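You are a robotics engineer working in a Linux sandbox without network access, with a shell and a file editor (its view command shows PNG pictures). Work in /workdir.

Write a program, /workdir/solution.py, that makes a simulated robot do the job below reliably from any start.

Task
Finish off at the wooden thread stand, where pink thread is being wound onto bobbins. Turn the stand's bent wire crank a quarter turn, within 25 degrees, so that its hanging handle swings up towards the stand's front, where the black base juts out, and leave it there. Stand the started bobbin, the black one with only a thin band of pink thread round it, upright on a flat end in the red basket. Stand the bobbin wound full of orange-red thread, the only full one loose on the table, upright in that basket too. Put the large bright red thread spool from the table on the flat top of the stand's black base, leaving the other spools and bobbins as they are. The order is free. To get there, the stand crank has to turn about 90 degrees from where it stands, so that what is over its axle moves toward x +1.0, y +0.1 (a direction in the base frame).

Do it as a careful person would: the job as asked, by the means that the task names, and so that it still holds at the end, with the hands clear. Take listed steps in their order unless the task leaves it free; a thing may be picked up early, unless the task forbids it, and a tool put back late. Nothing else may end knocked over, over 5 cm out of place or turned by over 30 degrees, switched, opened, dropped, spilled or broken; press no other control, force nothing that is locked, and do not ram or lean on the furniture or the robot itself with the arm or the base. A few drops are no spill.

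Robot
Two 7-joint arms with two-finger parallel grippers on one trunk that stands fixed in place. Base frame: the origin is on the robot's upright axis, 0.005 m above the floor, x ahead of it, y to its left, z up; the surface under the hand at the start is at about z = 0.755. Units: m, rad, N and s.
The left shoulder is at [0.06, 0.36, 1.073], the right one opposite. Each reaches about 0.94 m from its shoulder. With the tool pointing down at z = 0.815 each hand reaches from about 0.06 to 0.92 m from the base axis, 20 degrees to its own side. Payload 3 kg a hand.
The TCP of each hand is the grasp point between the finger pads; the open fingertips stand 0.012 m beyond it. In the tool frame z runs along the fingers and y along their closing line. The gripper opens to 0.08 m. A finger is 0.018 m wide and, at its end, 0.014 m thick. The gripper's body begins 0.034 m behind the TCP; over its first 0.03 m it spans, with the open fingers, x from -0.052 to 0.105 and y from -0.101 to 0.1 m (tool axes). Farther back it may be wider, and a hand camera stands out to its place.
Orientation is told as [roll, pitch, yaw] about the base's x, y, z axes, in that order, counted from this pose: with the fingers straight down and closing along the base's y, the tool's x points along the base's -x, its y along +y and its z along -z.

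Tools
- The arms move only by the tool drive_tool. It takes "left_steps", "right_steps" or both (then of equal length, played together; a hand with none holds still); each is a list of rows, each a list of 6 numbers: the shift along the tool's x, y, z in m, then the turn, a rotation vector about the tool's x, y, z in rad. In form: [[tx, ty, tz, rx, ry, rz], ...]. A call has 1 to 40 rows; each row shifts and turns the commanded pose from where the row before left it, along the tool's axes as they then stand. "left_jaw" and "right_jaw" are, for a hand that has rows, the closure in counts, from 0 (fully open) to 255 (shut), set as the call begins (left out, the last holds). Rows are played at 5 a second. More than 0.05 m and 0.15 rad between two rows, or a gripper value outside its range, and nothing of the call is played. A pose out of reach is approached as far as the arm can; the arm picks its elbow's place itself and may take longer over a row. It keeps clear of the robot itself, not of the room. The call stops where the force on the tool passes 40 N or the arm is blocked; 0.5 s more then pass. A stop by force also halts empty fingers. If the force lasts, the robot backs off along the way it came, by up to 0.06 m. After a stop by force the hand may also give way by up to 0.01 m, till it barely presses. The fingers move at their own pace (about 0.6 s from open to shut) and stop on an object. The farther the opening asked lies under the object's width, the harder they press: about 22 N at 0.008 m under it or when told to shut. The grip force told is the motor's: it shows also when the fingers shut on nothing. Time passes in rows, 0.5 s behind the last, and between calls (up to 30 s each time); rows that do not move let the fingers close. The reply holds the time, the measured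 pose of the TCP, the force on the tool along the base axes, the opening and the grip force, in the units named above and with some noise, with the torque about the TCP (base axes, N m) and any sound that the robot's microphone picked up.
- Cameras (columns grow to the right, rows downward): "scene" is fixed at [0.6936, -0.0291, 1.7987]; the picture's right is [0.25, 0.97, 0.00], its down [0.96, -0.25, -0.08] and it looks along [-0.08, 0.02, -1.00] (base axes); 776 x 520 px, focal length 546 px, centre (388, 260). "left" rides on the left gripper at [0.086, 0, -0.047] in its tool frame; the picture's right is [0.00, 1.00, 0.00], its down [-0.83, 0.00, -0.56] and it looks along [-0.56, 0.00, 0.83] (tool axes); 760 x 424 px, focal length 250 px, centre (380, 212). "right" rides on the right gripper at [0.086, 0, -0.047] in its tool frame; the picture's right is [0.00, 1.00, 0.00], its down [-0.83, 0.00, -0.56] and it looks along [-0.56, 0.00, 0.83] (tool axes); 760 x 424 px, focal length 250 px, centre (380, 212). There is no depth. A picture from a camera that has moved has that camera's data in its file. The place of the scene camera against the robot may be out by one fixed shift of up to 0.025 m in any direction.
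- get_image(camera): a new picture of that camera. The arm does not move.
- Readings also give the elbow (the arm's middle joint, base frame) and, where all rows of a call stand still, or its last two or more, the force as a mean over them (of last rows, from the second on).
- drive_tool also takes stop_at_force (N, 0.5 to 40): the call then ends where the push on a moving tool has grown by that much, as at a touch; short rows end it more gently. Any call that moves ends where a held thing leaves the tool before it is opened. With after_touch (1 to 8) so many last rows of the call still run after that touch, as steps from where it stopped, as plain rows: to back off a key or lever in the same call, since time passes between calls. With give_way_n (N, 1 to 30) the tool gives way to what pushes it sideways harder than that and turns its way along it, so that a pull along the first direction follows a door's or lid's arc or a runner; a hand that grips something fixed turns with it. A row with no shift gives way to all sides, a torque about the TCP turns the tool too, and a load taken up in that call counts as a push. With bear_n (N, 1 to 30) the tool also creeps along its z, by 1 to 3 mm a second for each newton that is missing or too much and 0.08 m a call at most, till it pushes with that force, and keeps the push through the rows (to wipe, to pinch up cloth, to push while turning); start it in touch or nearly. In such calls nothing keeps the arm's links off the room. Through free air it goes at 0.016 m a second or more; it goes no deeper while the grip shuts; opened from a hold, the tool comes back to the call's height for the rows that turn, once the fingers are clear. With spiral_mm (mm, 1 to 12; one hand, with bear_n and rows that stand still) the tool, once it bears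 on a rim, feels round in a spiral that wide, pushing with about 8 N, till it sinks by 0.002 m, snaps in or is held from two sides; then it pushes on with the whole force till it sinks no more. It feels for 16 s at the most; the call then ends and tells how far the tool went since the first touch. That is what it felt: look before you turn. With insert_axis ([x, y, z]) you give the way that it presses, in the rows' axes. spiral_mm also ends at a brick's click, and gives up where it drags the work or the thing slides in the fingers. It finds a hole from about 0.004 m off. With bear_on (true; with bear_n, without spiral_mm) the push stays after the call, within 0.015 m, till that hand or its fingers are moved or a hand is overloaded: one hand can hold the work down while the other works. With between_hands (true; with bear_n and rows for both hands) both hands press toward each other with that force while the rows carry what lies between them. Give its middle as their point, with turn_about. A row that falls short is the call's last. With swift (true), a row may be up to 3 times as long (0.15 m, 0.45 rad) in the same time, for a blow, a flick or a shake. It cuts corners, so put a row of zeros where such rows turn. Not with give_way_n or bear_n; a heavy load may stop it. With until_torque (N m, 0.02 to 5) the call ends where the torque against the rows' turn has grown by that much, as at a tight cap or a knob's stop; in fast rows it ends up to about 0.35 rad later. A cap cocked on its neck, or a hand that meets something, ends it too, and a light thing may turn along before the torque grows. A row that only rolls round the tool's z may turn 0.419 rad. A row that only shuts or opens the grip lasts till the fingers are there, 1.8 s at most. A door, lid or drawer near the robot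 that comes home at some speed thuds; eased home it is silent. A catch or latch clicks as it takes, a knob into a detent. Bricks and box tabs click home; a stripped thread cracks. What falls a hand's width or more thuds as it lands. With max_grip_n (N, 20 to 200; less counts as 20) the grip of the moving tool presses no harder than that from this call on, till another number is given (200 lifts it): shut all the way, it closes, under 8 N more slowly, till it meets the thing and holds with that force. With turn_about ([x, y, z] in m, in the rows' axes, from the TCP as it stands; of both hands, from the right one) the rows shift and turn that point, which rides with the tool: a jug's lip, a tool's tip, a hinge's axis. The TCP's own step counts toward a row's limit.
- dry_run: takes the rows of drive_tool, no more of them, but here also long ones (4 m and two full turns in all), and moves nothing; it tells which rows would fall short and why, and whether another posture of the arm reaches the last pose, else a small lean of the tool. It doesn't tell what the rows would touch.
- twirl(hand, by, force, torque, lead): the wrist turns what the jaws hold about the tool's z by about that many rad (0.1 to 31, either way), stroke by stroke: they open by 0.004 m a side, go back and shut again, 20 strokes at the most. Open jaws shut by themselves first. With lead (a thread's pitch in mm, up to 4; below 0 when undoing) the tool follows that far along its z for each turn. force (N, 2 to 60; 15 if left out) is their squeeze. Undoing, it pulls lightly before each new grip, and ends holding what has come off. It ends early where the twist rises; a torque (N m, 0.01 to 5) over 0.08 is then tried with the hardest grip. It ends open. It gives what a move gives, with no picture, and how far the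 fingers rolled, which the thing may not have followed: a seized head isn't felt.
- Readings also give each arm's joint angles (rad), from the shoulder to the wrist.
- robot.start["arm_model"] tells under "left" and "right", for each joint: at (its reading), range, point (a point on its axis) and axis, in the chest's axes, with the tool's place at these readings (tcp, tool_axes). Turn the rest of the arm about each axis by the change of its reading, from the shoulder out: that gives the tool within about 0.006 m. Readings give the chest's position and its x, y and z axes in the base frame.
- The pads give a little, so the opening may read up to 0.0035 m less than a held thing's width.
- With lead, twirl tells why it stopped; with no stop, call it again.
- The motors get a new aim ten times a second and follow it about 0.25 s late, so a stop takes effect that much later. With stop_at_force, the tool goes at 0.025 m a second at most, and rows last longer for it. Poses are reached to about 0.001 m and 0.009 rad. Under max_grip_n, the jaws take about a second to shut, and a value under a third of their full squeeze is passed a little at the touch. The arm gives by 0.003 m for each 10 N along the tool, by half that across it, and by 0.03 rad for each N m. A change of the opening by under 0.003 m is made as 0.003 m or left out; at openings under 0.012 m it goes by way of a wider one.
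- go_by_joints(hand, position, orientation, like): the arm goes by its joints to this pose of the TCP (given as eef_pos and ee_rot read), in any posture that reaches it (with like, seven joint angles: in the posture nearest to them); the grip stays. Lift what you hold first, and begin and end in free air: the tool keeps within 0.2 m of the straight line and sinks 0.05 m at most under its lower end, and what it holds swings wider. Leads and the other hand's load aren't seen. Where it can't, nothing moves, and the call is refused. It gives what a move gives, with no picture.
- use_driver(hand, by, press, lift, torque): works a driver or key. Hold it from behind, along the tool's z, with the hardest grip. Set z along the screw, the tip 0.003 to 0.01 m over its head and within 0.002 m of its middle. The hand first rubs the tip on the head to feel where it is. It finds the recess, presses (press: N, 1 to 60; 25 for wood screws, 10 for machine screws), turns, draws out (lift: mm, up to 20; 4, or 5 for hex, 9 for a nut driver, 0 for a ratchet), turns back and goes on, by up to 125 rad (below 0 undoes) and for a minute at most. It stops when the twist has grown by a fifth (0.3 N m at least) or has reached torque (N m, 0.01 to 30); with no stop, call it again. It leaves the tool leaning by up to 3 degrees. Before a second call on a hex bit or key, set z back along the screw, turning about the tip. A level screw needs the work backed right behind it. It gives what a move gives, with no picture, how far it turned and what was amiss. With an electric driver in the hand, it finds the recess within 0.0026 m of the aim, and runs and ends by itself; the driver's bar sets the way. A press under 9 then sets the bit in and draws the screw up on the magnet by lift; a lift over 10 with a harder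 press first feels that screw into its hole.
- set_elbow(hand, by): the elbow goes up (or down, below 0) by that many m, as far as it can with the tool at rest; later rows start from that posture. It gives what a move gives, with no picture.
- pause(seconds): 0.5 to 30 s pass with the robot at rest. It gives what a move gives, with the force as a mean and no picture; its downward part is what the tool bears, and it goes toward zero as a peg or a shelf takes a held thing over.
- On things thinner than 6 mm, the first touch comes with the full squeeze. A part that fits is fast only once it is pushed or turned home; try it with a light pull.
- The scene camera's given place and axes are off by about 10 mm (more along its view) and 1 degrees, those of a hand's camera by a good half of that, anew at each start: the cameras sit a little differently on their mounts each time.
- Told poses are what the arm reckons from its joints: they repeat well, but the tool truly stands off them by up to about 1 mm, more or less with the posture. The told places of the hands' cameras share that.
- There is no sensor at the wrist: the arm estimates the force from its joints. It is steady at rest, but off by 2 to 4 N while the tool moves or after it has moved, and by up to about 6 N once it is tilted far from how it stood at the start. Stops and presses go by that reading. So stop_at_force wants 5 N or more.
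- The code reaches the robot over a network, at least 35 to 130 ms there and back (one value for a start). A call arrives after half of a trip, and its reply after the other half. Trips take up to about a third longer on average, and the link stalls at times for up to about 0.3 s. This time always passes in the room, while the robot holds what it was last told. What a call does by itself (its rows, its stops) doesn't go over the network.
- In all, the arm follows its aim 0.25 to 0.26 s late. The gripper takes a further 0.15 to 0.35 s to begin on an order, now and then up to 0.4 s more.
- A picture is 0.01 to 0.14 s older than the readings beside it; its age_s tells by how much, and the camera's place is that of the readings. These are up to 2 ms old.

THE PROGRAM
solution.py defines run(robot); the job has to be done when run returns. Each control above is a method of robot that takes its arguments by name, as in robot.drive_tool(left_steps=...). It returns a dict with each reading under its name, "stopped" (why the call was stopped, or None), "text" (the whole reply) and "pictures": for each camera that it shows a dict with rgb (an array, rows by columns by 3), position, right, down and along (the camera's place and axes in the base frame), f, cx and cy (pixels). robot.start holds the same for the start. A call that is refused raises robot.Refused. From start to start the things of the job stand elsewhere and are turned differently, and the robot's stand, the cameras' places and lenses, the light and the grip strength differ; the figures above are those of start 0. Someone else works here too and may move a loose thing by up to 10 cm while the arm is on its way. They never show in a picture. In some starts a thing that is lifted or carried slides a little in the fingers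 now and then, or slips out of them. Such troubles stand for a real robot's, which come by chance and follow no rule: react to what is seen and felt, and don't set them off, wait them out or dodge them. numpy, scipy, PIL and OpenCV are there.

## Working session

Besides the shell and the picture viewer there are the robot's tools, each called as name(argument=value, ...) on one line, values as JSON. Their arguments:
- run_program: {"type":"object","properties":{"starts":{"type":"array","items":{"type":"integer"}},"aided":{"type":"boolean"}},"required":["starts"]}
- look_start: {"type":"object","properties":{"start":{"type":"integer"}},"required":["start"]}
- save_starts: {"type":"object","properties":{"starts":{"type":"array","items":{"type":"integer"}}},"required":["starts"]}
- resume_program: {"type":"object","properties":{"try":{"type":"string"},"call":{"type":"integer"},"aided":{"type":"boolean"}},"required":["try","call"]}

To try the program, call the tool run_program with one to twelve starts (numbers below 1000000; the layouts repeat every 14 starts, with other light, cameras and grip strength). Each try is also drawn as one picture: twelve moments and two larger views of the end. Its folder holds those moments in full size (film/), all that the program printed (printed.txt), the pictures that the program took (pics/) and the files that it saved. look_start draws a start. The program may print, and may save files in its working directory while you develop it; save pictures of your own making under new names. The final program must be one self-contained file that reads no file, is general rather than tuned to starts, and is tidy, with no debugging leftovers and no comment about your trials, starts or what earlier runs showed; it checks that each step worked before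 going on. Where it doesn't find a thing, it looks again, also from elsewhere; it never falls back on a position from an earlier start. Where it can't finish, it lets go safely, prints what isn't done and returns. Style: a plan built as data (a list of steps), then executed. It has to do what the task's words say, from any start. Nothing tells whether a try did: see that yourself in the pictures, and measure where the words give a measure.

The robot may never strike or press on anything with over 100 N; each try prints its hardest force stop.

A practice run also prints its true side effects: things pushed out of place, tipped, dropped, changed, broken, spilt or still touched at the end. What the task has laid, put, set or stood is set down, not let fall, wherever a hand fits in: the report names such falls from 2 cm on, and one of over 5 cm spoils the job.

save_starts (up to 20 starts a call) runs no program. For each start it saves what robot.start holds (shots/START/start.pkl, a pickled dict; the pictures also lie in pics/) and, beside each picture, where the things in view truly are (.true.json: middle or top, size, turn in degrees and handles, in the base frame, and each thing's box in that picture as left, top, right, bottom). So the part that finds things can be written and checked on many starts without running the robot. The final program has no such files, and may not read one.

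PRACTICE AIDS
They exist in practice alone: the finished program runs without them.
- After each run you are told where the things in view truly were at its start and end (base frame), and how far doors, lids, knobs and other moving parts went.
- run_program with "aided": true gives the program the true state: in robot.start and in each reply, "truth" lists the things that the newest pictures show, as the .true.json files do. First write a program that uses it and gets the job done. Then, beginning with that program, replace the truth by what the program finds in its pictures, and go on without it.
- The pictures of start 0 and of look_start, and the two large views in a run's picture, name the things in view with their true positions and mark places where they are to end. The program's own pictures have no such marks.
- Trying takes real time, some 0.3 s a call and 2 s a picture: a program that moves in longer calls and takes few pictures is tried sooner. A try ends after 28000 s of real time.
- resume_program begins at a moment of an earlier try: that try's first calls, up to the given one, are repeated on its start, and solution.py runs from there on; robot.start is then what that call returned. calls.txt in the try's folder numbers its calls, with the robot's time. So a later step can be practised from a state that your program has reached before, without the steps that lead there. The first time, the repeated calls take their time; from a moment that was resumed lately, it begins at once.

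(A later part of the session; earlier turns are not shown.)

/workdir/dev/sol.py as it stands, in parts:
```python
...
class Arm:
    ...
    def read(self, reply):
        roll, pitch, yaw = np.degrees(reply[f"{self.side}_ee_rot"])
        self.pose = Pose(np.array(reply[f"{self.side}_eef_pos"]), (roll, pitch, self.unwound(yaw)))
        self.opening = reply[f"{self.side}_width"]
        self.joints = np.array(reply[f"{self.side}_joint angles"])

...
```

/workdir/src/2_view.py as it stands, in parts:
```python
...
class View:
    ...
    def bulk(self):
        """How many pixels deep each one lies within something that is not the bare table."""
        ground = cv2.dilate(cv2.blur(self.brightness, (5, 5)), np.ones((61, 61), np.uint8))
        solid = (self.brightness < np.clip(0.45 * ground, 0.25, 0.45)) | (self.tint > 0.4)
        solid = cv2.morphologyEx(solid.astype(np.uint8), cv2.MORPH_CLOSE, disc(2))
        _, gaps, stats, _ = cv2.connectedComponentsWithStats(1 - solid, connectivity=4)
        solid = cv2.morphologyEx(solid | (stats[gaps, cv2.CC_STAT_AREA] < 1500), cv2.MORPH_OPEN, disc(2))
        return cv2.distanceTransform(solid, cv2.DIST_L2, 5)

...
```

```bash
cd /workdir && cat src/8_job.py
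```

```text
# ---------------------------------------------------------------- the job

# Poses of the right hand, as (x, y, z, roll, pitch, yaw); the left hand takes their mirror images.
SURVEY_POSES = [(0.55, -0.25, 1.10, 0, 0, 0), (0.62, -0.28, 1.05, 0, -15, 35), (0.66, -0.24, 1.05, 20, -10, 10),
                (0.70, -0.16, 1.06, 0, 12, 0), (0.68, -0.14, 1.04, 0, -35, 0), (0.62, -0.08, 1.05, -20, -15, -5),
                (0.66, -0.04, 1.05, 0, -10, -35), (0.46, -0.08, 1.03, 0, 15, 0)]
SEARCH_POSES = [(0.44, -0.28, 1.0, 0, 35, 0), (0.56, -0.26, 1.03, 0, 15, 0), (0.66, -0.12, 1.03, 0, 15, 0),
                (0.56, -0.02, 1.03, 0, 15, 0), (0.42, -0.06, 1.0, 0, 35, 0)]
REST_POSES = {"left": (0.50, -0.52, 1.20, 0, 0, 0), "right": (0.58, -0.31, 1.26, 0, 0, 0)}
ROUGH_TABLE_HEIGHT = 0.755

TRAVEL_HEIGHT = 0.145
HOVER = 0.045
APPROACH_PLAY = 0.016
RELEASE_PLAY = 0.009
LEAST_ROOM = 0.002
BOBBIN_PITCH = 14
SPOOL_PITCH = -20
UPRIGHTING_PITCHES = (50, -27)
THREAD_SLACK = 0.04
CRANK_GRIP_RADIUS = 0.058
CRANK_OPENING = 0.024
WIRE_THICKNESS = 0.005


def level_distance(a, b):
    return np.linalg.norm((a - b)[..., :2], axis=-1)


@dataclass
class Load:
    """A held thing, with the pose from which it was taken."""
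    name: str
    thing: Thing
    grasp: Pose
    width: float

    def carried(self, points, pose):
        return pose.world((points - self.grasp.position) @ self.grasp.axes)

    def pose_for(self, place, attitude):
        """The pose at which the thing rests on the place."""
        pose = Pose(np.zeros(3), attitude)
        lowest = self.carried(self.thing.outline(), pose)[:, 2].min()
        return pose.shifted(place - [*self.carried(self.thing.centre, pose)[:2], lowest])


class Job:
    def __init__(self, robot):
        self.robot = robot
        self.arms = [Arm(robot, "left"), Arm(robot, "right")]
        self.table = ROUGH_TABLE_HEIGHT
        self.basket = self.stand = self.crank_goal = self.basket_views = self.load = None
        self.surveys = 0
        self.crank_turned = False
        self.last_seen, self.set_down_at = {}, {}

    # ---- getting about

    def arms_by_nearness(self, place):
        return sorted(self.arms, key=lambda arm: level_distance(arm.shoulder, place))

    def route(self, arm, pose):
        """Up, across and down, so that the hand and its load pass over all that is on the table."""
        height = self.table + TRAVEL_HEIGHT
        ends = [end.raised(max(height - end.position[2], 0)) for end in (arm.pose, pose)]
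        return [*ends, pose]

    def rise(self, arm):
        if arm.pose.position[2] < self.table + TRAVEL_HEIGHT - 0.01:
            arm.move(self.route(arm, arm.pose)[0], stride=0.02, leeway=0.03)

    def straighten(self, arm):
        self.rise(arm)
        arm.go_neutral()

    def go(self, arm, pose, **options):
        if not arm.moves_easily(*self.route(arm, pose)):
            self.straighten(arm)
        arm.move(*self.route(arm, pose), **options)

    def rest(self, arm):
        pose = arm.mirrored(REST_POSES[arm.side])
        if np.linalg.norm(arm.pose.position - pose.position) > 0.03:
            self.go(arm, pose, leeway=0.03)

    def clear_way_for(self, arm):
        for other in self.arms:
            if other is not arm:
                self.rest(other)

    def travel(self, arm, pose, **options):
        self.clear_way_for(arm)
        self.go(arm, pose, **options)

    def photograph(self, arm, poses):
        self.clear_way_for(arm)
        if not self.load:
            arm.open_to(FULL_OPENING)
            if arm.twisted:
                self.straighten(arm)
        views = []
        for pose in poses:
            self.go(arm, pose, leeway=0.2)
            views.append(arm.look())
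        return views

    def clearance(self, points, clutter):
        return np.min([self.basket.distance(points), self.stand.distance(points), clutter.distance(points),
                       points[..., 2] - self.table + 0.004], axis=0)

    def first_reachable(self, arm, paths):
        """The first list of poses that the arm can go through, if need be after straightening it."""
        self.clear_way_for(arm)
        for straightened in (False, True) if paths else ():
            if straightened:
                self.straighten(arm)
            for path in paths:
                if arm.reaches(*self.route(arm, path[0]), *path[1:]):
                    return path
        return None

    # ---- looking

    def survey(self):
        shift = self.surveys * np.array([-0.015, 0.01, 0.005])
        self.surveys += 1
        views = {}
        for arm in self.arms:
            views[arm.side] = self.photograph(arm, [arm.mirrored(pose).shifted(shift) for pose in SURVEY_POSES])
            arm.mount_error = calibrate(views[arm.side])
        both = views["left"] + views["right"]
        self.basket = find_basket(views["right"], self.table)
        self.table = self.basket.origin[2]
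        self.stand, _ = find_stand(views["right"], self.basket).refitted(both, (0.003, 0.002))
        self.crank_goal = self.stand.swing + 90
        self.sight(both, np.array([0.55, 0.0]), 0.45)

    def is_surveyed(self):
        return self.stand is not None

    def sight(self, views, place, radius):
        """The job's things that the views show on the table around a place, by name."""
        found = {}
        for lump in lumps(views, self.table, place[:2] - radius, place[:2] + radius):
            if self.basket.beyond_rim(lump) > -0.008 and self.stand.distance(lump) > 0.008:
                thing = recognise(views, lump, self.table)
                name = name_of(thing, views)
                if name and (name not in found or thing.support > found[name].support):
                    found[name] = thing
        self.last_seen.update({name: thing.centre for name, thing in found.items()})
        return found

    def inspect_table(self, place, arm=None):
        x, y = np.clip(place[0] - 0.04, 0.34, self.stand.origin[0] - 0.27), place[1]
        arm = arm if arm and level_distance(arm.shoulder, place) < 0.8 else self.arms_by_nearness(place)[0]
        return self.photograph(arm, [
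            Pose.of_camera(np.array([x, np.clip(y + side, -0.3, 0.36), self.table + 0.225]), (0, 25, 0))
            for side in (0.14, -0.14)])

    def inspect_basket(self):
        """Views into the basket, good till a hand next touches something."""
        for _ in range(0 if self.basket_views else 3):
            known = self.basket
            views = self.photograph(self.arms_by_nearness(known.origin)[0],
                                    [Pose.of_camera(known.world(offset), (0, BOBBIN_PITCH, known.yaw))
                                     for offset in ((-0.15, 0.05, 0.27), (-0.15, -0.05, 0.27), (-0.12, 0, 0.22))])
            self.basket = find_basket(views, self.table, known)
            if level_distance(self.basket.origin, known.origin) < 0.02:
                self.basket_views = views
                break
        if not self.basket_views:
            raise Trouble("the basket keeps moving")
        return self.basket_views

    def inspect_base(self):
        arm = self.arms_by_nearness(self.stand.origin)[0]
        return arm, self.photograph(arm, [
            Pose.of_camera(self.stand.world(offset), (0, -15, self.stand.yaw - 10 * arm.outward))
            for offset in ((-0.24, 0.06 * arm.outward, 0.10), (-0.23, -0.02 * arm.outward, 0.05))])

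    def inspect_crank(self):
        elbow = Frame(self.stand.world(Stand.ELBOW), self.stand.yaw)
        arm = self.arms_by_nearness(elbow.origin)[0]
        views = self.photograph(arm, [Pose.of_camera(elbow.world(offset), (0, pitch, elbow.yaw + yaw))
                                      for offset, pitch, yaw in (((-0.23, 0.07, -0.04), -50, -10),
                                                                 ((-0.22, -0.03, 0.08), -30, 10),
                                                                 ((-0.22, -0.09, -0.05), -55, 20))])
        stand, support = self.stand.swung(views, -45, 180)[0].refitted(views, (0.004, 0.002, 0.002), firmness=10)
        if support < 0.6:
            raise Trouble("the crank is not clearly seen")
        self.stand = stand
        return arm

    def seek_nearby(self, name, arm):
        for _ in range(3):
            if name not in self.last_seen:
                break
            place = self.last_seen.pop(name)
            views = self.inspect_table(place, arm)
            thing = self.sight(views, place, 0.2).get(name)
            if thing and level_distance(thing.centre, place) < 0.05:
                return thing, table_clutter(views, thing.centre, self.table).without(thing, 0.01)
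        return None

    def seek_all_over(self, name, arm):
        views = [view for looker in self.arms
                 for view in self.photograph(looker, [looker.mirrored(pose) for pose in SEARCH_POSES])]
        self.sight(views, np.array([0.55, 0.0]), 0.45)
        return self.seek_nearby(name, arm)

    def locate(self, name, arm):
        """The thing as it is now, and what stands around it."""
        for seek in (self.seek_nearby, self.seek_all_over):
            if found := seek(name, arm):
                return found
        raise Trouble(f"the {name} is nowhere in sight")

    # ---- taking up and setting down

    def best_grasp(self, arm, thing, attitudes, clutter):
        """Of the grasps that the arm reaches, the one with the most room; earlier attitudes win ties."""
        skin, ranked = hand_points(2 * thing.radius + APPROACH_PLAY), []
        rise = thing.height - 0.005 if thing.heading is None else thing.radius + 0.002
        for rank, attitude in enumerate(attitudes):
            pose = Pose(np.array([*thing.centre[:2], thing.ground + rise]), attitude)
            room = self.clearance(pose.world(skin), clutter).min()
            if room > LEAST_ROOM:
                ranked.append((min(room, 0.012) - 0.0001 * rank, pose))
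        ranked.sort(key=lambda option: -option[0])
        path = self.first_reachable(arm, [[pose] for _, pose in ranked[:40]])
        return path and path[0]

    def pick(self, arm, name, thing, grasp):
        arm.open_to(2 * thing.radius + APPROACH_PLAY)
        self.travel(arm, grasp.raised(HOVER))
        seen = thing.refitted([arm.look()], thing.ground, rise=0.0003)
        turn = 0 if thing.heading is None else seen.heading - thing.heading
        if seen.support < 0.7 or level_distance(seen.centre, thing.centre) > 0.006 or abs(turn) > 10:
            raise Trouble(f"the {name} is no longer where it was")
        grasp = grasp.shifted((seen.centre - thing.centre) * [1, 1, 0])
        arm.feel(grasp, 0.005, 8)
        if np.linalg.norm(arm.pose.position - grasp.position) > 0.0035:
            raise Trouble(f"something bars the way to the {name}")
        self.basket_views = None
        self.set_down_at.pop(name, None)
        arm.close_on(2 * seen.radius, 0.006)
        self.load = Load(name, seen, grasp, arm.opening)
        arm.move(grasp.raised(HOVER), stride=0.02)

    def room_for_load(self, places, attitudes, clutter):
        """For each place and attitude, the least gap that the load or the opened hand would leave."""
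        load, rooms = self.load, []
        skin = hand_points(load.width + RELEASE_PLAY)
        core = load.thing.centre + np.outer([-0.012, 0, 0.012], load.thing.axes[:, 2])
        for attitude in attitudes:
            pose = load.pose_for(np.zeros(3), attitude)
            own = clutter.gap(places[:, None] + load.carried(core, pose)).min(axis=1) - load.thing.radius
            free = own > 0
            hand = self.clearance(places[free, None] + pose.world(skin), clutter).min(axis=1)
            own[free] = np.minimum(own[free], hand)
            rooms.append(own)
        return np.column_stack(rooms)

    def best_place(self, arm, places, attitudes, rooms, merits):
        order = np.argsort(-merits, axis=None)
        order = order[rooms.flat[order] > LEAST_ROOM]
        picks = np.concatenate([order[:1], order[1::max(len(order) // 24, 1)]])
        path = self.first_reachable(arm, [[self.load.pose_for(places[row], attitudes[column])]
                                          for row, column in zip(*np.unravel_index(picks, merits.shape))])
        if path is None:
            raise Trouble(f"there is no room within reach for the {self.load.name}")
        return path[0]

    def set_down(self, arm, pose):
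        """Lowers the load till it touches, lets go and rises. Returns where it was left."""
        self.travel(arm, pose.raised(HOVER), stride=0.03)
        arm.feel(pose.raised(0.018), 0.005, 8)
        if arm.pose.position[2] > pose.position[2] + 0.022:
            raise Trouble(f"something is under the {self.load.name}")
        arm.feel(pose.raised(-0.005), 0.0015, 6, sure_within=0.009)
        load, self.load = self.load, None
        place = self.last_seen[load.name] = load.carried(load.thing.centre, arm.pose)
        arm.open_to(load.width + RELEASE_PLAY)
        arm.move(pose.raised(0.07), stride=0.015)
        return place

    def rearrange(self, name, thing, clutter):
        """Moves a thing that is hemmed in, out of reach or on its side to the open middle of the table."""
        middle = np.array([0.48, 0.0, self.table])
        open_table = table_clutter(self.inspect_table(middle), middle, self.table).without(thing, 0.01)
        yaws = np.arange(0, 360, 15) if thing.heading is None else thing.heading + np.array([0, 180])
        tilts = [(0, pitch) for pitch in (0, 14, 30, 45, -20)] + [(roll, 14) for roll in (-15, 15)]
        ways = [(tilts, 0)]
        if thing.form is BOBBIN and thing.heading is not None:
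            ways.insert(0, ([(0, UPRIGHTING_PITCHES[0])], UPRIGHTING_PITCHES[1] - UPRIGHTING_PITCHES[0]))
        for (tilts, tipping), arm in itertools.product(ways, self.arms_by_nearness(thing.centre)):
            attitudes = [(*tilt, yaw) for tilt in tilts for yaw in arm.usable_yaws(yaws)]
            if grasp := self.best_grasp(arm, thing, attitudes, clutter):
                self.pick(arm, name, thing, grasp)
                places = middle + grid(np.arange(-0.08, 0.09, 0.01), np.arange(-0.12, 0.13, 0.01), [0])
                outwards = np.degrees(np.arctan2(*(middle - arm.shoulder)[1::-1])) if thing.form is BOBBIN else 0
                attitudes = [(grasp.attitude[0], grasp.attitude[1] + tipping, outwards)]
                rooms = self.room_for_load(places, attitudes, open_table)
                merits = np.minimum(rooms, 0.005) + np.minimum(open_table.gap(places), 0.09)[:, None] / 10
                self.set_down(arm, self.best_place(arm, places, attitudes, rooms, merits))
                return
        raise Trouble(f"the hands can't get at the {name}")

    def fetch(self, name, arm):
        """Takes a thing up in the grasp that its place calls for."""
        for _ in range(4):
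            thing, clutter = self.locate(name, arm)
            if thing.form is SPOOL:
                yaws = [0] if thing.heading is None else thing.heading + np.array([0, 180])
                attitudes = [(0, SPOOL_PITCH, yaw) for yaw in arm.usable_yaws(yaws)]
            else:
                yaws = np.arange(0, 360, 15) if thing.heading is None else []
                attitudes = [(0, BOBBIN_PITCH, yaw) for yaw in arm.usable_yaws(yaws)]
            if grasp := self.best_grasp(arm, thing, attitudes, clutter):
                return self.pick(arm, name, thing, grasp)
            self.rearrange(name, thing, clutter)
        raise Trouble(f"the {name} won't come to stand handily")

    def recover(self):
        """Puts back what is still held, and lifts the hands."""
        for arm in self.arms:
            if self.load and arm.held_width:
                self.set_down(arm, self.load.grasp)
        self.load = None
        for arm in self.arms:
            self.rise(arm)

    # ---- the steps

    def spot_in_basket(self, arm, views):
        """The roomiest spot, chosen so that one as good remains if the other bobbin is still to come."""
        places = self.basket.world(grid(np.arange(-0.104, 0.06, 0.002), np.arange(-0.03, 0.031, 0.003), [0.004]))
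        attitudes = [(0, BOBBIN_PITCH, self.basket.yaw + turn) for turn in np.arange(-42, 43, 7)]
        rooms = self.room_for_load(places, attitudes, basket_clutter(views, self.basket))
        merits = rooms.copy()
        if not {WOUND_BOBBIN, STARTED_BOBBIN} & set(self.set_down_at):
            depths = self.basket.local(places)[:, 0]
            gaps = level_distance(places[:, None], places) - 2 * self.load.thing.radius - 0.002
            second = np.where(depths < depths[:, None], np.minimum(gaps, rooms.max(axis=1)), -1).max(axis=1)
            merits = np.minimum(rooms, second[:, None]) + rooms / 10
        return self.best_place(arm, places, attitudes, rooms, merits)

    def draw_slack(self, arm, pose):
        """Draws off more thread than the bobbin needs at the pose, so that the crank can't tug at it."""
        length = np.linalg.norm(pose.position - self.stand.origin) + THREAD_SLACK
        y, z = self.stand.local(pose.position)[1], TRAVEL_HEIGHT - Stand.AXLE_HEIGHT
        self.travel(arm, Pose(self.stand.world([-np.sqrt(length ** 2 - y ** 2 - z ** 2), y, z]), pose.attitude),
                    stride=0.03)

    def stand_in_basket(self, name):
        arm = self.arms_by_nearness(self.basket.origin)[0]
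        views = self.inspect_basket()
        self.fetch(name, arm)
        for _ in range(3):
            pose = self.spot_in_basket(arm, views)
            if name == STARTED_BOBBIN:
                self.draw_slack(arm, pose)
            self.travel(arm, self.route(arm, pose)[1], stride=0.03)
            basket, support = self.basket.refitted([arm.look()], (0.006, 0.003), firmness=50)
            if support > 0.6 and level_distance(basket.origin, self.basket.origin) < 0.003:
                self.set_down_at[name] = self.basket.local(self.set_down(arm, pose))
                return
            self.basket_views = None
            views = self.inspect_basket()
        raise Trouble("the basket won't stay put")

    def stands_in_basket(self, name):
        if name not in self.set_down_at:
            return False
        views = self.inspect_basket()
        place = self.basket.world(self.set_down_at[name])
        thing = recognise(views, place, self.basket.floor)
        return thing.form is BOBBIN and thing.heading is None and thing.support > 0.7

    def put_on_base(self, name):
        arm, views = self.inspect_base()
        self.fetch(name, arm)
        places = self.stand.world(grid(np.arange(-0.098, -0.05, 0.002), np.arange(-0.05, 0.051, 0.002),
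                                       [Stand.BASE_TOP]))
        attitudes = [(0, SPOOL_PITCH, self.stand.yaw + turn) for turn in np.arange(-15, 16, 5)]
        rooms = self.room_for_load(places, attitudes, base_clutter(views, self.stand))
        merits = rooms + 0.1 * self.stand.local(places)[:, :1]
        self.set_down_at[name] = self.set_down(arm, self.best_place(arm, places, attitudes, rooms, merits))

    def lies_on_base(self, name):
        if name not in self.set_down_at:
            return False
        _, views = self.inspect_base()
        thing = Thing(SPOOL, self.set_down_at[name], self.stand.yaw).refitted(views, self.stand.base_top,
                                                                              (0.02, 0.008, 0.004, 0.002))
        x, y, _ = self.stand.local(thing.centre)
        return thing.support > 0.7 and x > -0.115 and abs(y) < 0.07

    def turn_crank(self):
        arm = self.inspect_crank()
        swings = np.linspace(self.stand.swing, self.crank_goal + 2, 19)
        arcs = [[Pose(self.stand.on_crank(CRANK_GRIP_RADIUS, swing=swing),
                      (0, np.interp(swing, (12, 102), (steepest, -27)), self.stand.yaw)) for swing in swings]
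                for steepest in (-57, -62, -52, -67)]
        path = self.first_reachable(arm, [[arc[0].backed(0.09), *arc] for arc in arcs])
        if path is None:
            raise Trouble("the crank is out of reach")
        approach, *arc = path
        arm.open_to(CRANK_OPENING)
        self.travel(arm, approach)
        self.basket_views = None
        try:
            arm.feel(arc[0], 0.005, 10)
            if np.linalg.norm(arm.pose.position - arc[0].position) > 0.004:
                raise Trouble("something bars the way to the crank")
            arm.close_on(WIRE_THICKNESS, 0.0025)
            self.crank_turned = True
            arm.move(*arc[1:])
        finally:
            arm.open_to(CRANK_OPENING)
            arm.move(arm.pose.backed(0.07), stride=0.015)

    def crank_is_up(self):
        if not self.crank_turned:
            return False
        self.inspect_crank()
        return abs(self.stand.swing - self.crank_goal) < 12


@dataclass(frozen=True)
class Step:
    aim: str
    action: callable
    check: callable
    arguments: tuple = ()


SURVEY = Step("find the basket and the stand", Job.survey, Job.is_surveyed)
PLAN = [
    Step("stand the wound bobbin in the basket", Job.stand_in_basket, Job.stands_in_basket, (WOUND_BOBBIN,)),
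    Step("stand the started bobbin in the basket", Job.stand_in_basket, Job.stands_in_basket, (STARTED_BOBBIN,)),
    Step("put the large spool on the stand's base", Job.put_on_base, Job.lies_on_base, (LARGE_SPOOL,)),
    Step("turn the crank a quarter turn", Job.turn_crank, Job.crank_is_up),
]


def carry_out(job, step, attempts):
    """Acts till the step's check holds, and tells whether it does."""
    for attempts_left in range(attempts, -1, -1):
        try:
            if step.check(job, *step.arguments):
                return True
            if attempts_left:
                step.action(job, *step.arguments)
        except (Trouble, job.robot.Refused) as trouble:
            print(f"While trying to {step.aim}: {trouble}.")
            with contextlib.suppress(Trouble, job.robot.Refused):
                job.recover()
    return False


def run(robot):
    job = Job(robot)
    undone = PLAN
    if carry_out(job, SURVEY, attempts=3):
        for step in PLAN:
            carry_out(job, step, attempts=5)
        undone = [step for step in PLAN if not carry_out(job, step, attempts=2)]
    for arm in job.arms:
        with contextlib.suppress(Trouble, robot.Refused):
            job.rest(arm)
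    for step in undone:
        print(f"Not done: {step.aim}.")
```

```bash
cd /workdir && cat dev/debug_tail.py dev/data.py dev/t12.py dev/t5.py dev/t8.py dev/t2.py; ls runs
```

```text
# ================================================================ tracing (development only)
import pickle, time as _time, functools, traceback
np.set_printoptions(suppress=True, precision=4, linewidth=200)
_LOG = []; _JOINTS = []; _STATE = {'t': 0, 'tag': '', 'calls': 0}
def _short(x):
    if isinstance(x, Pose): return f"P({np.round(x.position,4)},{np.round(x.attitude,1)})"
    if isinstance(x, Thing): return f"T({'B' if x.form is BOBBIN else 'S'},{np.round(x.centre,4)},{x.heading if x.heading is None else round(x.heading)},s{x.scale:.3f},sup{x.support:.2f})"
    if isinstance(x, Arm): return x.side
    if isinstance(x, Stand): return f"Stand({np.round(x.origin,4)},{x.yaw:.1f},sw{x.swing:.1f})"
    if isinstance(x, Basket): return f"Basket({np.round(x.origin,4)},{x.yaw:.1f},{x.scale:.3f})"
    if isinstance(x, dict): return '{' + ','.join(f'{k}:{_short(v)}' for k, v in x.items()) + '}'
    if isinstance(x, (tuple, list)): return f'[{len(x)}]' if len(x) > 3 or (x and isinstance(x[0], View)) else '(' + ','.join(map(_short, x)) + ')'
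    if isinstance(x, np.ndarray): return str(np.round(x, 4)) if x.size < 8 else f'a{x.shape}'
    if isinstance(x, (Clutter, Job, View)): return '.'
    if isinstance(x, (float, np.floating)): return f'{x:.4f}'
    return str(x)
def _say(*a): print(f"#{_STATE['calls']} t{_STATE['t']:.0f}", *a)
def _trace(owner, name, after=None):
    f = owner[name] if isinstance(owner, dict) else getattr(owner, name)
    @functools.wraps(f)
    def g(*a, **k):
        old = _STATE['tag']; _STATE['tag'] = old + '/' + name
        try: r = f(*a, **k)
        finally: _STATE['tag'] = old
        _say(name, *[_short(x) for x in a if _short(x) != '.'], '->', _short(r), after(a, r) if after else '')
        return r
    if isinstance(owner, dict): owner[name] = g
    else: setattr(owner, name, g)
for _n in ['sight', 'best_grasp', 'pick', 'set_down', 'rearrange', 'locate']: _trace(Job, _n)
_trace(Job, 'best_place', lambda a, r: f"room {a[4].flat[a[5].argmax()]:.4f} merit {a[5].max():.4f}")
_trace(Job, 'inspect_crank', lambda a, r: _short(a[0].stand))
_trace(Job, 'inspect_base'); _trace(Job, 'inspect_basket')
_trace(Arm, 'feel', lambda a, r: f"{(a[0].pose.position - a[1].position) * 1000}")
_trace(Arm, 'close_on', lambda a, r: a[0].opening)
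for _n in ['calibrate', 'find_basket', 'find_stand']: _trace(globals(), _n)
def _quiet(owner, name, when):
    f = getattr(owner, name)
    def g(self, views, *a, **k):
        r = f(self, views, *a, **k)
        if when(views): _say('  fit', _STATE['tag'], _short(r))
        return r
    setattr(owner, name, g)
_quiet(Thing, 'refitted', lambda v: _STATE['tag'].endswith('pick') or _STATE['tag'] == '')
_quiet(Basket, 'refitted', lambda v: len(v) == 1)
_quiet(Stand, 'refitted', lambda v: 'find_stand' not in _STATE['tag'])
_name_of = name_of
def name_of(thing, views):
    r = _name_of(thing, views)
    if r or (thing.support > 0.9): _say('   name', _short(thing), _short(thing.band(views)), r)
    return r
_look = Arm.look
def _logged_look(self):
    v = _look(self); _LOG.append((_STATE['calls'], _STATE['tag'], self.side, _STATE['picture'], v.tool, _STATE.get('truth'))); return v
Arm.look = _logged_look
class _Spy:
    def __init__(self, robot): self._r = robot
    def __getattr__(self, n):
        f = getattr(self._r, n)
        if n in ('start', 'Refused'): return f
        def g(**k):
            r = f(**k); _STATE['calls'] += 1; _STATE['t'] = r.get('time', _STATE['t'])
            if n == 'get_image': _STATE['picture'] = r['pictures'][k['camera']]; _STATE['truth'] = r.get('truth')
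            if n in ('drive_tool', 'go_by_joints', 'set_elbow'):
                for side in ('left', 'right'):
                    if f'{side}_steps' in k or k.get('hand') == side:
                        _JOINTS.append((_STATE['calls'], _STATE['tag'], side, r[f'{side}_eef_pos'], np.degrees(r[f'{side}_ee_rot']).round(1).tolist(), r[f'{side}_joint angles'], r[f'{side}_elbow'], r[f'{side}_width'], r[f'{side}_force'], k.get(f'{side}_steps')))
            if r.get('stopped') and 'as much as was asked' not in r['stopped']: _say('STOPPED', r['stopped'])
            if n == 'dry_run' and 'short' in r['text']: _say('dry', r['text'][:150])
            if 'sound' in str(r.get('text')) or 'hear' in str(r.get('text')): _say('SOUND', [l for l in r['text'].split('\n') if 'sound' in l or 'hear' in l])
            return r
        return g
_run = run; _Job_init = Job.__init__
def _init(self, robot): _Job_init(self, robot); _STATE['job'] = self
Job.__init__ = _init
def run(robot):
    import io, sys
    out = sys.stdout; sys.stdout = open('trace.txt', 'w')
    try: _run(_Spy(robot))
    except Exception: traceback.print_exc(file=sys.stdout)
    finally:
        _say('end'); sys.stdout.close(); sys.stdout = out
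        print(''.join(l for l in open('trace.txt') if not l.startswith('#'))[:700])
        pickle.dump(_JOINTS, open('joints.pkl', 'wb'))
        for e in _LOG: e[3]['rgb'] = cv2.imencode('.jpg', e[3]['rgb'], [cv2.IMWRITE_JPEG_QUALITY, 97, cv2.IMWRITE_JPEG_SAMPLING_FACTOR, 0x111111])[1]
        pickle.dump((_LOG, {a.side: a.mount_error for a in _STATE['job'].arms}), open('log.pkl', 'wb'))
import sys,pickle,glob,os,time; sys.path.insert(0,'/workdir/dev')
os.system('sh /workdir/dev/build.sh')
from sol import *
from mont import mont
np.set_printoptions(suppress=True,precision=4,linewidth=200)
def tool_of(pic):
    C=np.column_stack([pic['right'],pic['down'],pic['along']]); M=np.array([[0,-0.8268,-0.5625],[1,0,0],[0,-0.5625,0.8268]])
    R=C@M.T; return np.array(pic['position'])-R@CAMERA_IN_TOOL,R,0.08
def load(s,run='006',cal=True):
    L=pickle.load(open(f'/workdir/runs/{run}_start{s}/log.pkl','rb')); D={}; T={}
    for t in L[0][2]['truth']: T.setdefault(t['name'],t)
    for tag,cam,r in L[1:]:
        p=r['pictures'][cam]; D.setdefault((cam,tag),[]).append(View(p,tool_of(p) if cam!='scene' else None))
    if cal:
        m=pickle.load(open('/workdir/dev/mounts.pkl','rb'))
        for (cam,tag),vs in D.items():
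            if cam!='scene':
                for v in vs: v.mount(m[s,cam])
    return D,T
STARTS=[0,1,2,7,8,9]
def bgr(v): return v.rgb[...,::-1].copy()
def dots(im,px,c=(0,255,255),k=1):
    for p in np.atleast_2d(px):
        if np.all(np.abs(p)<5000): cv2.circle(im,(int(round((p[0]+.5)*k)),int(round((p[1]+.5)*k))),1,c,-1)
def loadrun(d):
    """list of (call,tag,side,View,truth)"""
    L,M=pickle.load(open(f'/workdir/runs/{d}/log.pkl','rb')); out=[]
    for call,tag,side,p,tool,truth in L:
        p=dict(p); p['rgb']=cv2.imdecode(p['rgb'],1); v=View(p,tool)
        if M[side] is not None: v.mount(M[side])
        out.append((call,tag,side,v,truth))
    return out
def views(R,a,b): return [e[3] for e in R if a<=e[0]<=b]
import sys; sys.path.insert(0,'/workdir/dev')
from t8 import *
R=loadrun('014_start2'); table=0.7655; P=np.array([0.4422,-0.0007,0.7812]); ims=[]
for a,b in ((165,167),(193,195),(201,203),(229,231)):
    vs=views(R,a,b); L=lumps(vs,table,P[:2]-0.05,P[:2]+0.05); print(a,L,[v.bulk_at(P[None]) for v in vs])
    for l in L:
        for h in (None,0,45,90,135):
            t=Thing(BOBBIN,l,h).refitted(vs,table); print('   ',h,t.centre,t.heading,round(t.scale,3),round(t.support,2),t.band(vs))
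    for v in vs:
        v2=View.__new__(View); v2.__dict__.update(v.__dict__); v2.rgb=np.repeat((np.clip(v.darkness,0,1)*255).astype(np.uint8)[...,None],3,2); v2.rgb[v.bulk>0,2]=0
        ims+=[crop(v,P,0.04,250,1),crop(v2,P,0.04,250,1)]
cv2.imwrite('/workdir/dev/o.png',np.vstack([np.hstack(ims[i:i+4]) for i in range(0,8,4)]))
from data import *
def report(tag,V,z,lo,hi,b,st):
    out=[]; t=time.time(); L=[p for p in lumps(V,z,lo,hi) if b.beyond_rim(p)>-0.008 and st.distance(p)>0.008]
    for p in L:
        th=recognise(V,p,z); n=name_of(th,V)
        if n or th.support>0.93: bd=th.band(V); out.append(f"{(n or '-')[:3]}{'' if th.heading is None else 'L'}({th.centre[0]:.2f},{th.centre[1]:.2f}) {th.support:.2f} {bd if bd is None else round(float(bd),2)}")
    print(tag,len(L),round(time.time()-t,1),' | '.join(out))
if __name__=='__main__':
  for s in STARTS:
    D,T=load(s); V=D['right','over']; b=find_basket(V,0.755); st=find_stand(V,b); z=b.origin[2]
    report(f'{s} all',V+D['left','over'],z,(0.1,-0.45),(1.0,0.45),b,st)
    for n in ['started bobbin','wound bobbin']:
        c=np.array(T[n]['centre']); report('  '+n[:3],D['right',n][:2],z,c[:2]-0.2,c[:2]+0.2,b,st)
  R=loadrun('007_start0'); V=views(R,18,34); b=find_basket(V,0.755); st=find_stand(V,b); z=b.origin[2]
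  report('r all',views(R,0,34),z,(0.1,-0.45),(1.0,0.45),b,st); report('r',views(R,103,106),z,(0.45,-0.15),(0.85,0.25),b,st)
import sys; sys.path.insert(0,'/workdir/dev')
from data import *
def crop(v,p,half=0.035,size=300,gamma=0.6):
    c=v.project(np.array([p]))[0]; r=half*v.focal/v.depth(np.array([p]))[0]
    M=np.array([[size/2/r,0,size/2-c[0]*size/2/r],[0,size/2/r,size/2-c[1]*size/2/r]])
    im=cv2.warpAffine(bgr(v),M,(size,size),flags=cv2.INTER_CUBIC)
    return (255*(im/255.)**gamma).astype(np.uint8)
if __name__=='__main__':
    R=loadrun('008_start1'); V={e[0]:e[3] for e in R}; print([(e[0],e[1]) for e in R if 40<e[0]<120])
    ims=[crop(V[48],[0.4441,-0.0378,0.7765]),crop(V[73],[0.4775,-0.0448,0.7787]),crop(V[91],[0.4663,-0.1186,0.7764]),crop(V[97],V[97].tool[0]),
     crop(V[61],[0.4775,-0.0448,0.7787]),crop(V[63],[0.4775,-0.0448,0.7787]),crop(V[44],[0.4441,-0.0378,0.7765]),crop(V[87],[0.4663,-0.1186,0.7764])]
    cv2.imwrite('/workdir/dev/o.png',np.vstack([np.hstack(ims[:4]),np.hstack(ims[4:])]))
from data import *
def show(v,th,size=0.04,extra=None):
    p=v.project(th.centre); k=size*v.focal/v.depth(th.centre); z=100/k
    M=np.array([[z,0,100-p[0]*z],[0,z,100-p[1]*z]]); im=cv2.warpAffine(bgr(v),M,(200,200),flags=cv2.INTER_CUBIC)
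    pts=th.outline(); rec,n,f,st=match_edges(v,pts,th.segments,falling_edge(th.form.feature),0.002)
    dots(im,(v.project(rec@pts)-p)*z+99.5,(0,255,255)); dots(im,(f-p)*z+99.5,(255,0,0))
    return im
if __name__=='__main__':
  ims=[]
  for s in [2,7,8,9]:
    D,T=load(s); z=T['wound bobbin']['foot_top_z'][0]; V=D['right','over']
    L=lumps(V,z,(0.2,-0.6),(1.0,0.6))
    for n in ['started bobbin','wound bobbin']:
        c=np.array(T[n]['centre']); p=min(L,key=lambda p:np.linalg.norm(p-c))
        vs=sorted((view for view in V if view.sees(p[None])[0]),key=lambda view: np.linalg.norm(view.position - p))[:4]
        th=Thing(BOBBIN,p,None).refitted(vs,z); t2=Thing(BOBBIN,c,None).refitted(vs,z)
        print(s,n,(p-c)*1000,len(vs),(th.centre-c)*1000,th.support,(t2.centre-c)*1000,t2.support)
        ims+=[show(v,th) for v in vs]+[np.zeros((200,200,3),np.uint8)]*(4-len(vs))
  mont(ims,8,'m1.png')
003_start0
004_start0
005_start0
005_start5
006_start0
006_start1
006_start2
006_start7
006_start8
006_start9
007_start0
008_start1
008_start2
008_start3
008_start4
008_start5
008_start6
009_start1
009_start2
010_start2
011_start2
012_start2
013_start2
014_start2
```

```bash
cd /workdir && python - <<'E'
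import re
p='src/2_view.py'; s=open(p).read()
s=s.replace("(self.tint > 0.4)\n","(self.tint > 0.4) | (self.redness > 0.12)\n")
open(p,'w').write(s)
E
cd dev && python t12.py && python t5.py
```

```text
165 [[0.4432 0.0003 0.7815]] [array([0.0151]), array([0.0151])]
    None [0.4421 0.0017 0.7802] None 0.938 0.67 0.10331817
    0 [ 0.4423 -0.0003  0.7813] -0.06516510015232359 0.953 1.0 0.29526246
    45 [0.4414 0.0034 0.7801] 46.82066955764178 0.914 0.48 0.14279169
    90 [0.4432 0.0017 0.7815] 90.54042193091573 0.95 0.59 0.07422753
    135 [0.4452 0.0025 0.7807] 136.22227731946546 0.91 0.58 0.14312923
193 [[0.4432 0.0003 0.7815]] [array([0.0155]), array([0.0152])]
    None [0.4427 0.0003 0.7795] None 0.933 0.68 0.10837547
    0 [ 0.4421 -0.0006  0.7814] -0.12141376092717468 0.955 1.0 0.29598027
    45 [0.4452 0.0002 0.7793] 36.60505667333557 0.884 0.67 0.20217866
    90 [0.4424 0.0005 0.7812] 88.40992492986587 0.925 0.68 0.059428904
    135 [0.4464 0.0032 0.7809] 141.36366826357371 0.936 0.43 0.14880055
201 [[0.4432 0.0003 0.7815]] [array([0.0154]), array([0.0147])]
    None [0.4423 0.0006 0.78  ] None 0.941 0.63 0.09557794
    0 [ 0.4422 -0.0005  0.781 ] -0.05839220286517537 0.952 1.0 0.3021478
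    45 [0.4419 0.0009 0.7808] 29.202299334319108 0.931 0.5 0.23043239
    90 [0.4424 0.0004 0.7808] 87.2941611446869 0.933 0.69 0.0781864
    135 [0.4448 0.0019 0.7809] 140.87970976419717 0.932 0.54 0.16044879
229 [[0.4432 0.0003 0.7815]] [array([0.0154]), array([0.0147])]
    None [0.4423 0.0005 0.7799] None 0.959 0.71 0.099293366
    0 [ 0.4424 -0.0006  0.7811] -0.19100147344104476 0.949 1.0 0.2987793
    45 [0.4405 0.0077 0.7802] 31.793175723192217 0.922 0.53 0.19507363
    90 [0.4434 0.0013 0.7812] 89.48669601683231 0.936 0.6 0.07611048
    135 [0.4468 0.004  0.7807] 136.68874590372323 0.933 0.48 0.14846367
0 all 12 3.7 larL(0.50,0.17) 1.00 0.71 | wou(0.53,-0.10) 1.00 0.51 | sta(0.66,0.05) 1.00 0.17
  sta 5 0.5 wou(0.53,-0.10) 1.00 0.59 | sta(0.66,0.05) 1.00 0.19 | -(0.70,0.25) 0.98 -0.03 | -(0.81,0.25) 1.00 -0.02
  wou 5 0.7 wou(0.53,-0.10) 1.00 0.58 | sta(0.66,0.05) 1.00 0.19
1 all 10 3.0 wou(0.44,-0.04) 1.00 0.57 | larL(0.50,0.10) 1.00 0.66 | sta(0.62,0.01) 1.00 0.21 | -(0.82,0.12) 1.00 -0.03
  sta 4 0.4 larL(0.50,0.10) 0.90 0.67 | sta(0.62,0.01) 1.00 0.24 | -(0.81,0.12) 0.96 0.0
  wou 3 0.2 wou(0.44,-0.04) 1.00 0.53 | larL(0.50,0.10) 1.00 0.64 | sta(0.62,0.01) 1.00 0.26
2 all 9 2.6 wou(0.44,-0.03) 1.00 0.61 | larL(0.44,0.16) 1.00 0.62 | sta(0.46,0.06) 1.00 0.24
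  sta 4 0.4 wou(0.44,-0.03) 1.00 0.61 | larL(0.44,0.16) 0.98 0.59 | sta(0.46,0.06) 1.00 0.25
  wou 3 0.3 wou(0.44,-0.03) 1.00 0.63 | larL(0.44,0.16) 0.99 0.6 | sta(0.46,0.06) 1.00 0.26
7 all 11 2.5 wou(0.54,-0.17) 1.00 0.49 | larL(0.54,0.09) 1.00 0.71 | sta(0.62,0.01) 1.00 0.19 | -(0.86,0.10) 1.00 -0.02
  sta 4 0.4 wou(0.54,-0.17) 1.00 0.53 | larL(0.54,0.09) 0.95 0.69 | sta(0.62,0.01) 1.00 0.21
  wou 2 0.2 wou(0.54,-0.17) 1.00 0.53 | sta(0.62,0.01) 1.00 0.24
8 all 7 1.9 wou(0.52,-0.01) 1.00 0.49 | larL(0.54,0.14) 1.00 0.7 | sta(0.66,0.02) 1.00 0.25
  sta 5 0.4 wou(0.52,-0.01) 1.00 0.49 | larL(0.54,0.14) 0.91 0.69 | sta(0.66,0.02) 1.00 0.24 | -(0.86,0.16) 0.95 -0.03
  wou 4 0.2 wou(0.52,-0.01) 1.00 0.49 | larL(0.54,0.14) 1.00 0.68 | sta(0.66,0.02) 1.00 0.28 | sta(0.66,0.02) 1.00 0.28
9 all 9 2.6 wou(0.44,-0.02) 1.00 0.62 | sta(0.51,0.04) 1.00 0.21 | larL(0.52,0.15) 1.00 0.69
  sta 4 0.5 sta(0.51,0.04) 1.00 0.23 | larL(0.52,0.16) 1.00 0.71
  wou 3 0.2 wou(0.44,-0.02) 1.00 0.6 | sta(0.51,0.04) 1.00 0.26 | larL(0.52,0.16) 1.00 0.72
r all 14 4.2 larL(0.50,0.17) 1.00 0.7 | wou(0.53,-0.10) 1.00 0.51 | sta(0.66,0.05) 1.00 0.17
r 4 0.3 larL(0.50,0.17) 0.89 0.68 | sta(0.66,0.06) 1.00 0.17 | -(0.70,0.25) 0.97 -0.01 | -(0.81,0.25) 1.00 0.01
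```

View /workdir/dev/o.png

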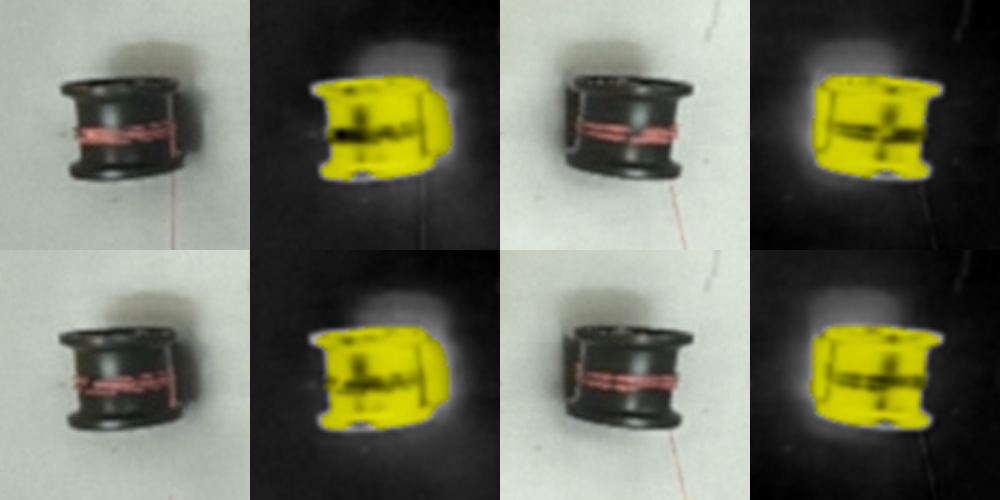

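```bash
cd /workdir && ls runs/013_start2 runs/009_start1; for r in 010_start2 011_start2 012_start2 013_start2 014_start2; do echo == $r; grep -v "   name" runs/$r/trace.txt | grep -E "set_down|pick|While|Not" | cut -c1-200 | head -20; done; tail -40 solution.py
```

```text
runs/009_start1:
calls.txt
film
film.png
joints.pkl
log.pkl
pics
printed.txt
solution.py
trace.txt

runs/013_start2:
calls.txt
film
film.png
joints.pkl
log.pkl
pics
printed.txt
solution.py
trace.txt
== 010_start2
== 011_start2
    job.pick(arm, WOUND_BOBBIN, thing, grasp)
  File "solution.py", line 1040, in pick
== 012_start2
#41 t64   fit /pick T(B,[ 0.4458 -0.0299  0.7787],None,s0.971,sup1.00)
#44 t70 pick right wound bobbin T(B,[ 0.4441 -0.0309  0.7784],None,s0.951,sup1.00) P([ 0.4441 -0.0309  0.7814],[  0 -27   0]) -> None 
#49 t83 set_down right P([ 0.4226 -0.09    0.785 ],[ 0 50  0]) -> [ 0.4198 -0.0908  0.7816] 
#59 t103   fit /pick T(B,[ 0.4216 -0.0915  0.7811],1,s0.963,sup0.99)
#62 t108 pick right wound bobbin T(B,[ 0.422  -0.0904  0.781 ],0,s0.953,sup1.00) P([ 0.422  -0.0904  0.784 ],[  0.   50.  180.2]) -> None 
#67 t126 set_down right P([ 0.4472 -0.08    0.7837],[  0 -27   0]) -> [ 0.4493 -0.0794  0.7823] 
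#84 t150   fit /pick T(B,[ 0.4541 -0.0781  0.7782],None,s0.959,sup0.98)
#87 t156 pick right wound bobbin T(B,[ 0.4545 -0.0788  0.7781],None,s0.952,sup1.00) P([ 0.4545 -0.0788  0.7872],[ 0. 14. 45.]) -> None 
#95 t172 set_down right P([ 0.6661 -0.1994  0.7921],[ 0.  14.  37.7]) -> [ 0.6676 -0.1994  0.7817] 
#110 t191   fit /pick T(B,[0.4588 0.0585 0.7785],None,s0.955,sup1.00)
#113 t196 pick right started bobbin T(B,[0.4586 0.0582 0.7784],None,s0.947,sup1.00) P([0.4586 0.0582 0.7874],[  0.  14. -45.]) -> None 
#122 t212 set_down right P([ 0.6633 -0.1568  0.792 ],[  0.   14.  -46.3]) -> [ 0.6644 -0.1567  0.7831] 
#144 t240   fit /pick T(S,[0.4424 0.1574 0.7836],0,s0.975,sup0.94)
#147 t246 pick left large spool T(S,[0.4434 0.1576 0.7835],0,s0.972,sup1.00) P([0.4434 0.1576 0.7855],[  0.  -20.    0.4]) -> None 
#153 t258 set_down left P([0.7591 0.0294 0.8642],[  0.  -20.   15.5]) -> [0.7593 0.0289 0.8615] 
== 013_start2
#53 t83   fit /pick T(B,[ 0.4444 -0.031   0.7788],None,s0.961,sup1.00)
#56 t88 pick right wound bobbin T(B,[ 0.4442 -0.0309  0.7787],None,s0.951,sup1.00) P([ 0.4442 -0.0309  0.7817],[  0 -27   0]) -> None 
#61 t100 set_down right P([ 0.4228 -0.12    0.7842],[ 0 50  0]) -> [ 0.4205 -0.1203  0.7853] 
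== 014_start2
#54 t83   fit /pick T(B,[ 0.4409 -0.0939  0.7792],None,s0.964,sup1.00)
#57 t88 pick right wound bobbin T(B,[ 0.4395 -0.0945  0.779 ],None,s0.951,sup1.00) P([ 0.4395 -0.0945  0.782 ],[  0 -27  40]) -> None 
#62 t103 set_down right P([ 0.4227 -0.1     0.7851],[ 0 50  0]) -> [ 0.4205 -0.0994  0.7819] 
#83 t138   fit /pick T(B,[ 0.4224 -0.1002  0.7817],1,s0.963,sup0.97)
#86 t143 pick right wound bobbin T(B,[ 0.4224 -0.1006  0.7816],1,s0.956,sup1.00) P([ 0.4224 -0.1006  0.7846],[ 0.  50.   0.7]) -> None 
#93 t160 set_down right P([ 0.4178 -0.1018  0.7839],[  0 -27  40]) -> [ 0.4205 -0.1     0.7837] 
#121 t203   fit /pick T(B,[ 0.4213 -0.1033  0.7793],None,s0.956,sup0.98)
#124 t209 pick right wound bobbin T(B,[ 0.4211 -0.1035  0.7792],None,s0.952,sup1.00) P([ 0.4211 -0.1035  0.7883],[  0.  14. -30.]) -> None 
#132 t224 set_down right P([ 0.6646 -0.1997  0.7926],[ 0.  14.  37.8]) -> [ 0.6648 -0.1994  0.7827] 
#154 t256   fit /pick T(B,[0.4592 0.0587 0.7795],None,s0.967,sup1.00)
#157 t261 pick right started bobbin T(B,[0.4591 0.0578 0.7792],None,s0.946,sup1.00) P([0.4591 0.0578 0.7822],[  0 -27  40]) -> None 
#162 t274 set_down right P([0.4426 0.     0.7851],[ 0 50  0]) -> [0.4406 0.0002 0.7833] 
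            if r.get('stopped') and 'as much as was asked' not in r['stopped']: _say('STOPPED', r['stopped'])
            if n == 'dry_run' and 'short' in r['text']: _say('dry', r['text'][:150])
            if 'sound' in str(r.get('text')) or 'hear' in str(r.get('text')): _say('SOUND', [l for l in r['text'].split('\n') if 'sound' in l or 'hear' in l])
            return r
        return g
_run = run; _Job_init = Job.__init__
def _init(self, robot): _Job_init(self, robot); _STATE['job'] = self
Job.__init__ = _init
def run(robot):
    import io, sys
    out = sys.stdout; sys.stdout = open('trace.txt', 'w')
    try: _run(_Spy(robot))
    except Exception: traceback.print_exc(file=sys.stdout)
    finally:
        _say('end'); sys.stdout.close(); sys.stdout = out
        print(''.join(l for l in open('trace.txt') if not l.startswith('#'))[:700])
        pickle.dump(_JOINTS, open('joints.pkl', 'wb'))
        for e in _LOG: e[3]['rgb'] = cv2.imencode('.jpg', e[3]['rgb'], [cv2.IMWRITE_JPEG_QUALITY, 97, cv2.IMWRITE_JPEG_SAMPLING_FACTOR, 0x111111])[1]
        pickle.dump((_LOG, {a.side: a.mount_error for a in _STATE['job'].arms}), open('log.pkl', 'wb'))

def _experiment(robot):
    job = Job(robot); job.survey(); arm = job.arms[1]
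    def closeups(thing, tag):
        _STATE['tag'] = tag
        for pitch, yaw, back in ((-25, 40, 0.02), (34, 0, 0.03)):
            job.travel(arm, Pose(thing.centre + [0, 0, 0.012], (0, pitch, yaw)).backed(back + 0.02)); arm.look()
        _STATE['tag'] = ''
    for name, turn, place in ((WOUND_BOBBIN, 0, [0.42, -0.1]), (STARTED_BOBBIN, 180, [0.44, 0.0])):
        thing, clutter = job.locate(name, arm); closeups(thing, 'before')
        thing, clutter = job.locate(name, arm)
        job.pick(arm, name, thing, Pose(thing.centre + [0, 0, 0.003], (0, -27, 40)))
        job.set_down(arm, job.load.pose_for(np.array([*place, job.table]), (0, 50, 0)))
        thing, clutter = job.locate(name, arm); closeups(thing, 'lying')
        thing, clutter = job.locate(name, arm)
        job.pick(arm, name, thing, Pose(thing.centre + [0, 0, 0.003], (0, 50, turn + wrapped(thing.heading, 180))))
        job.set_down(arm, job.load.pose_for(np.array([*place, job.table]), (0, -27, 40)))
        thing, clutter = job.locate(name, arm); closeups(thing, 'after')
        carry_out(job, PLAN[name == STARTED_BOBBIN], attempts=5)
    for arm in job.arms: job.rest(arm)
_run = _experimentgrep: runs/010_start2/trace.txt: No such file or directory
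```

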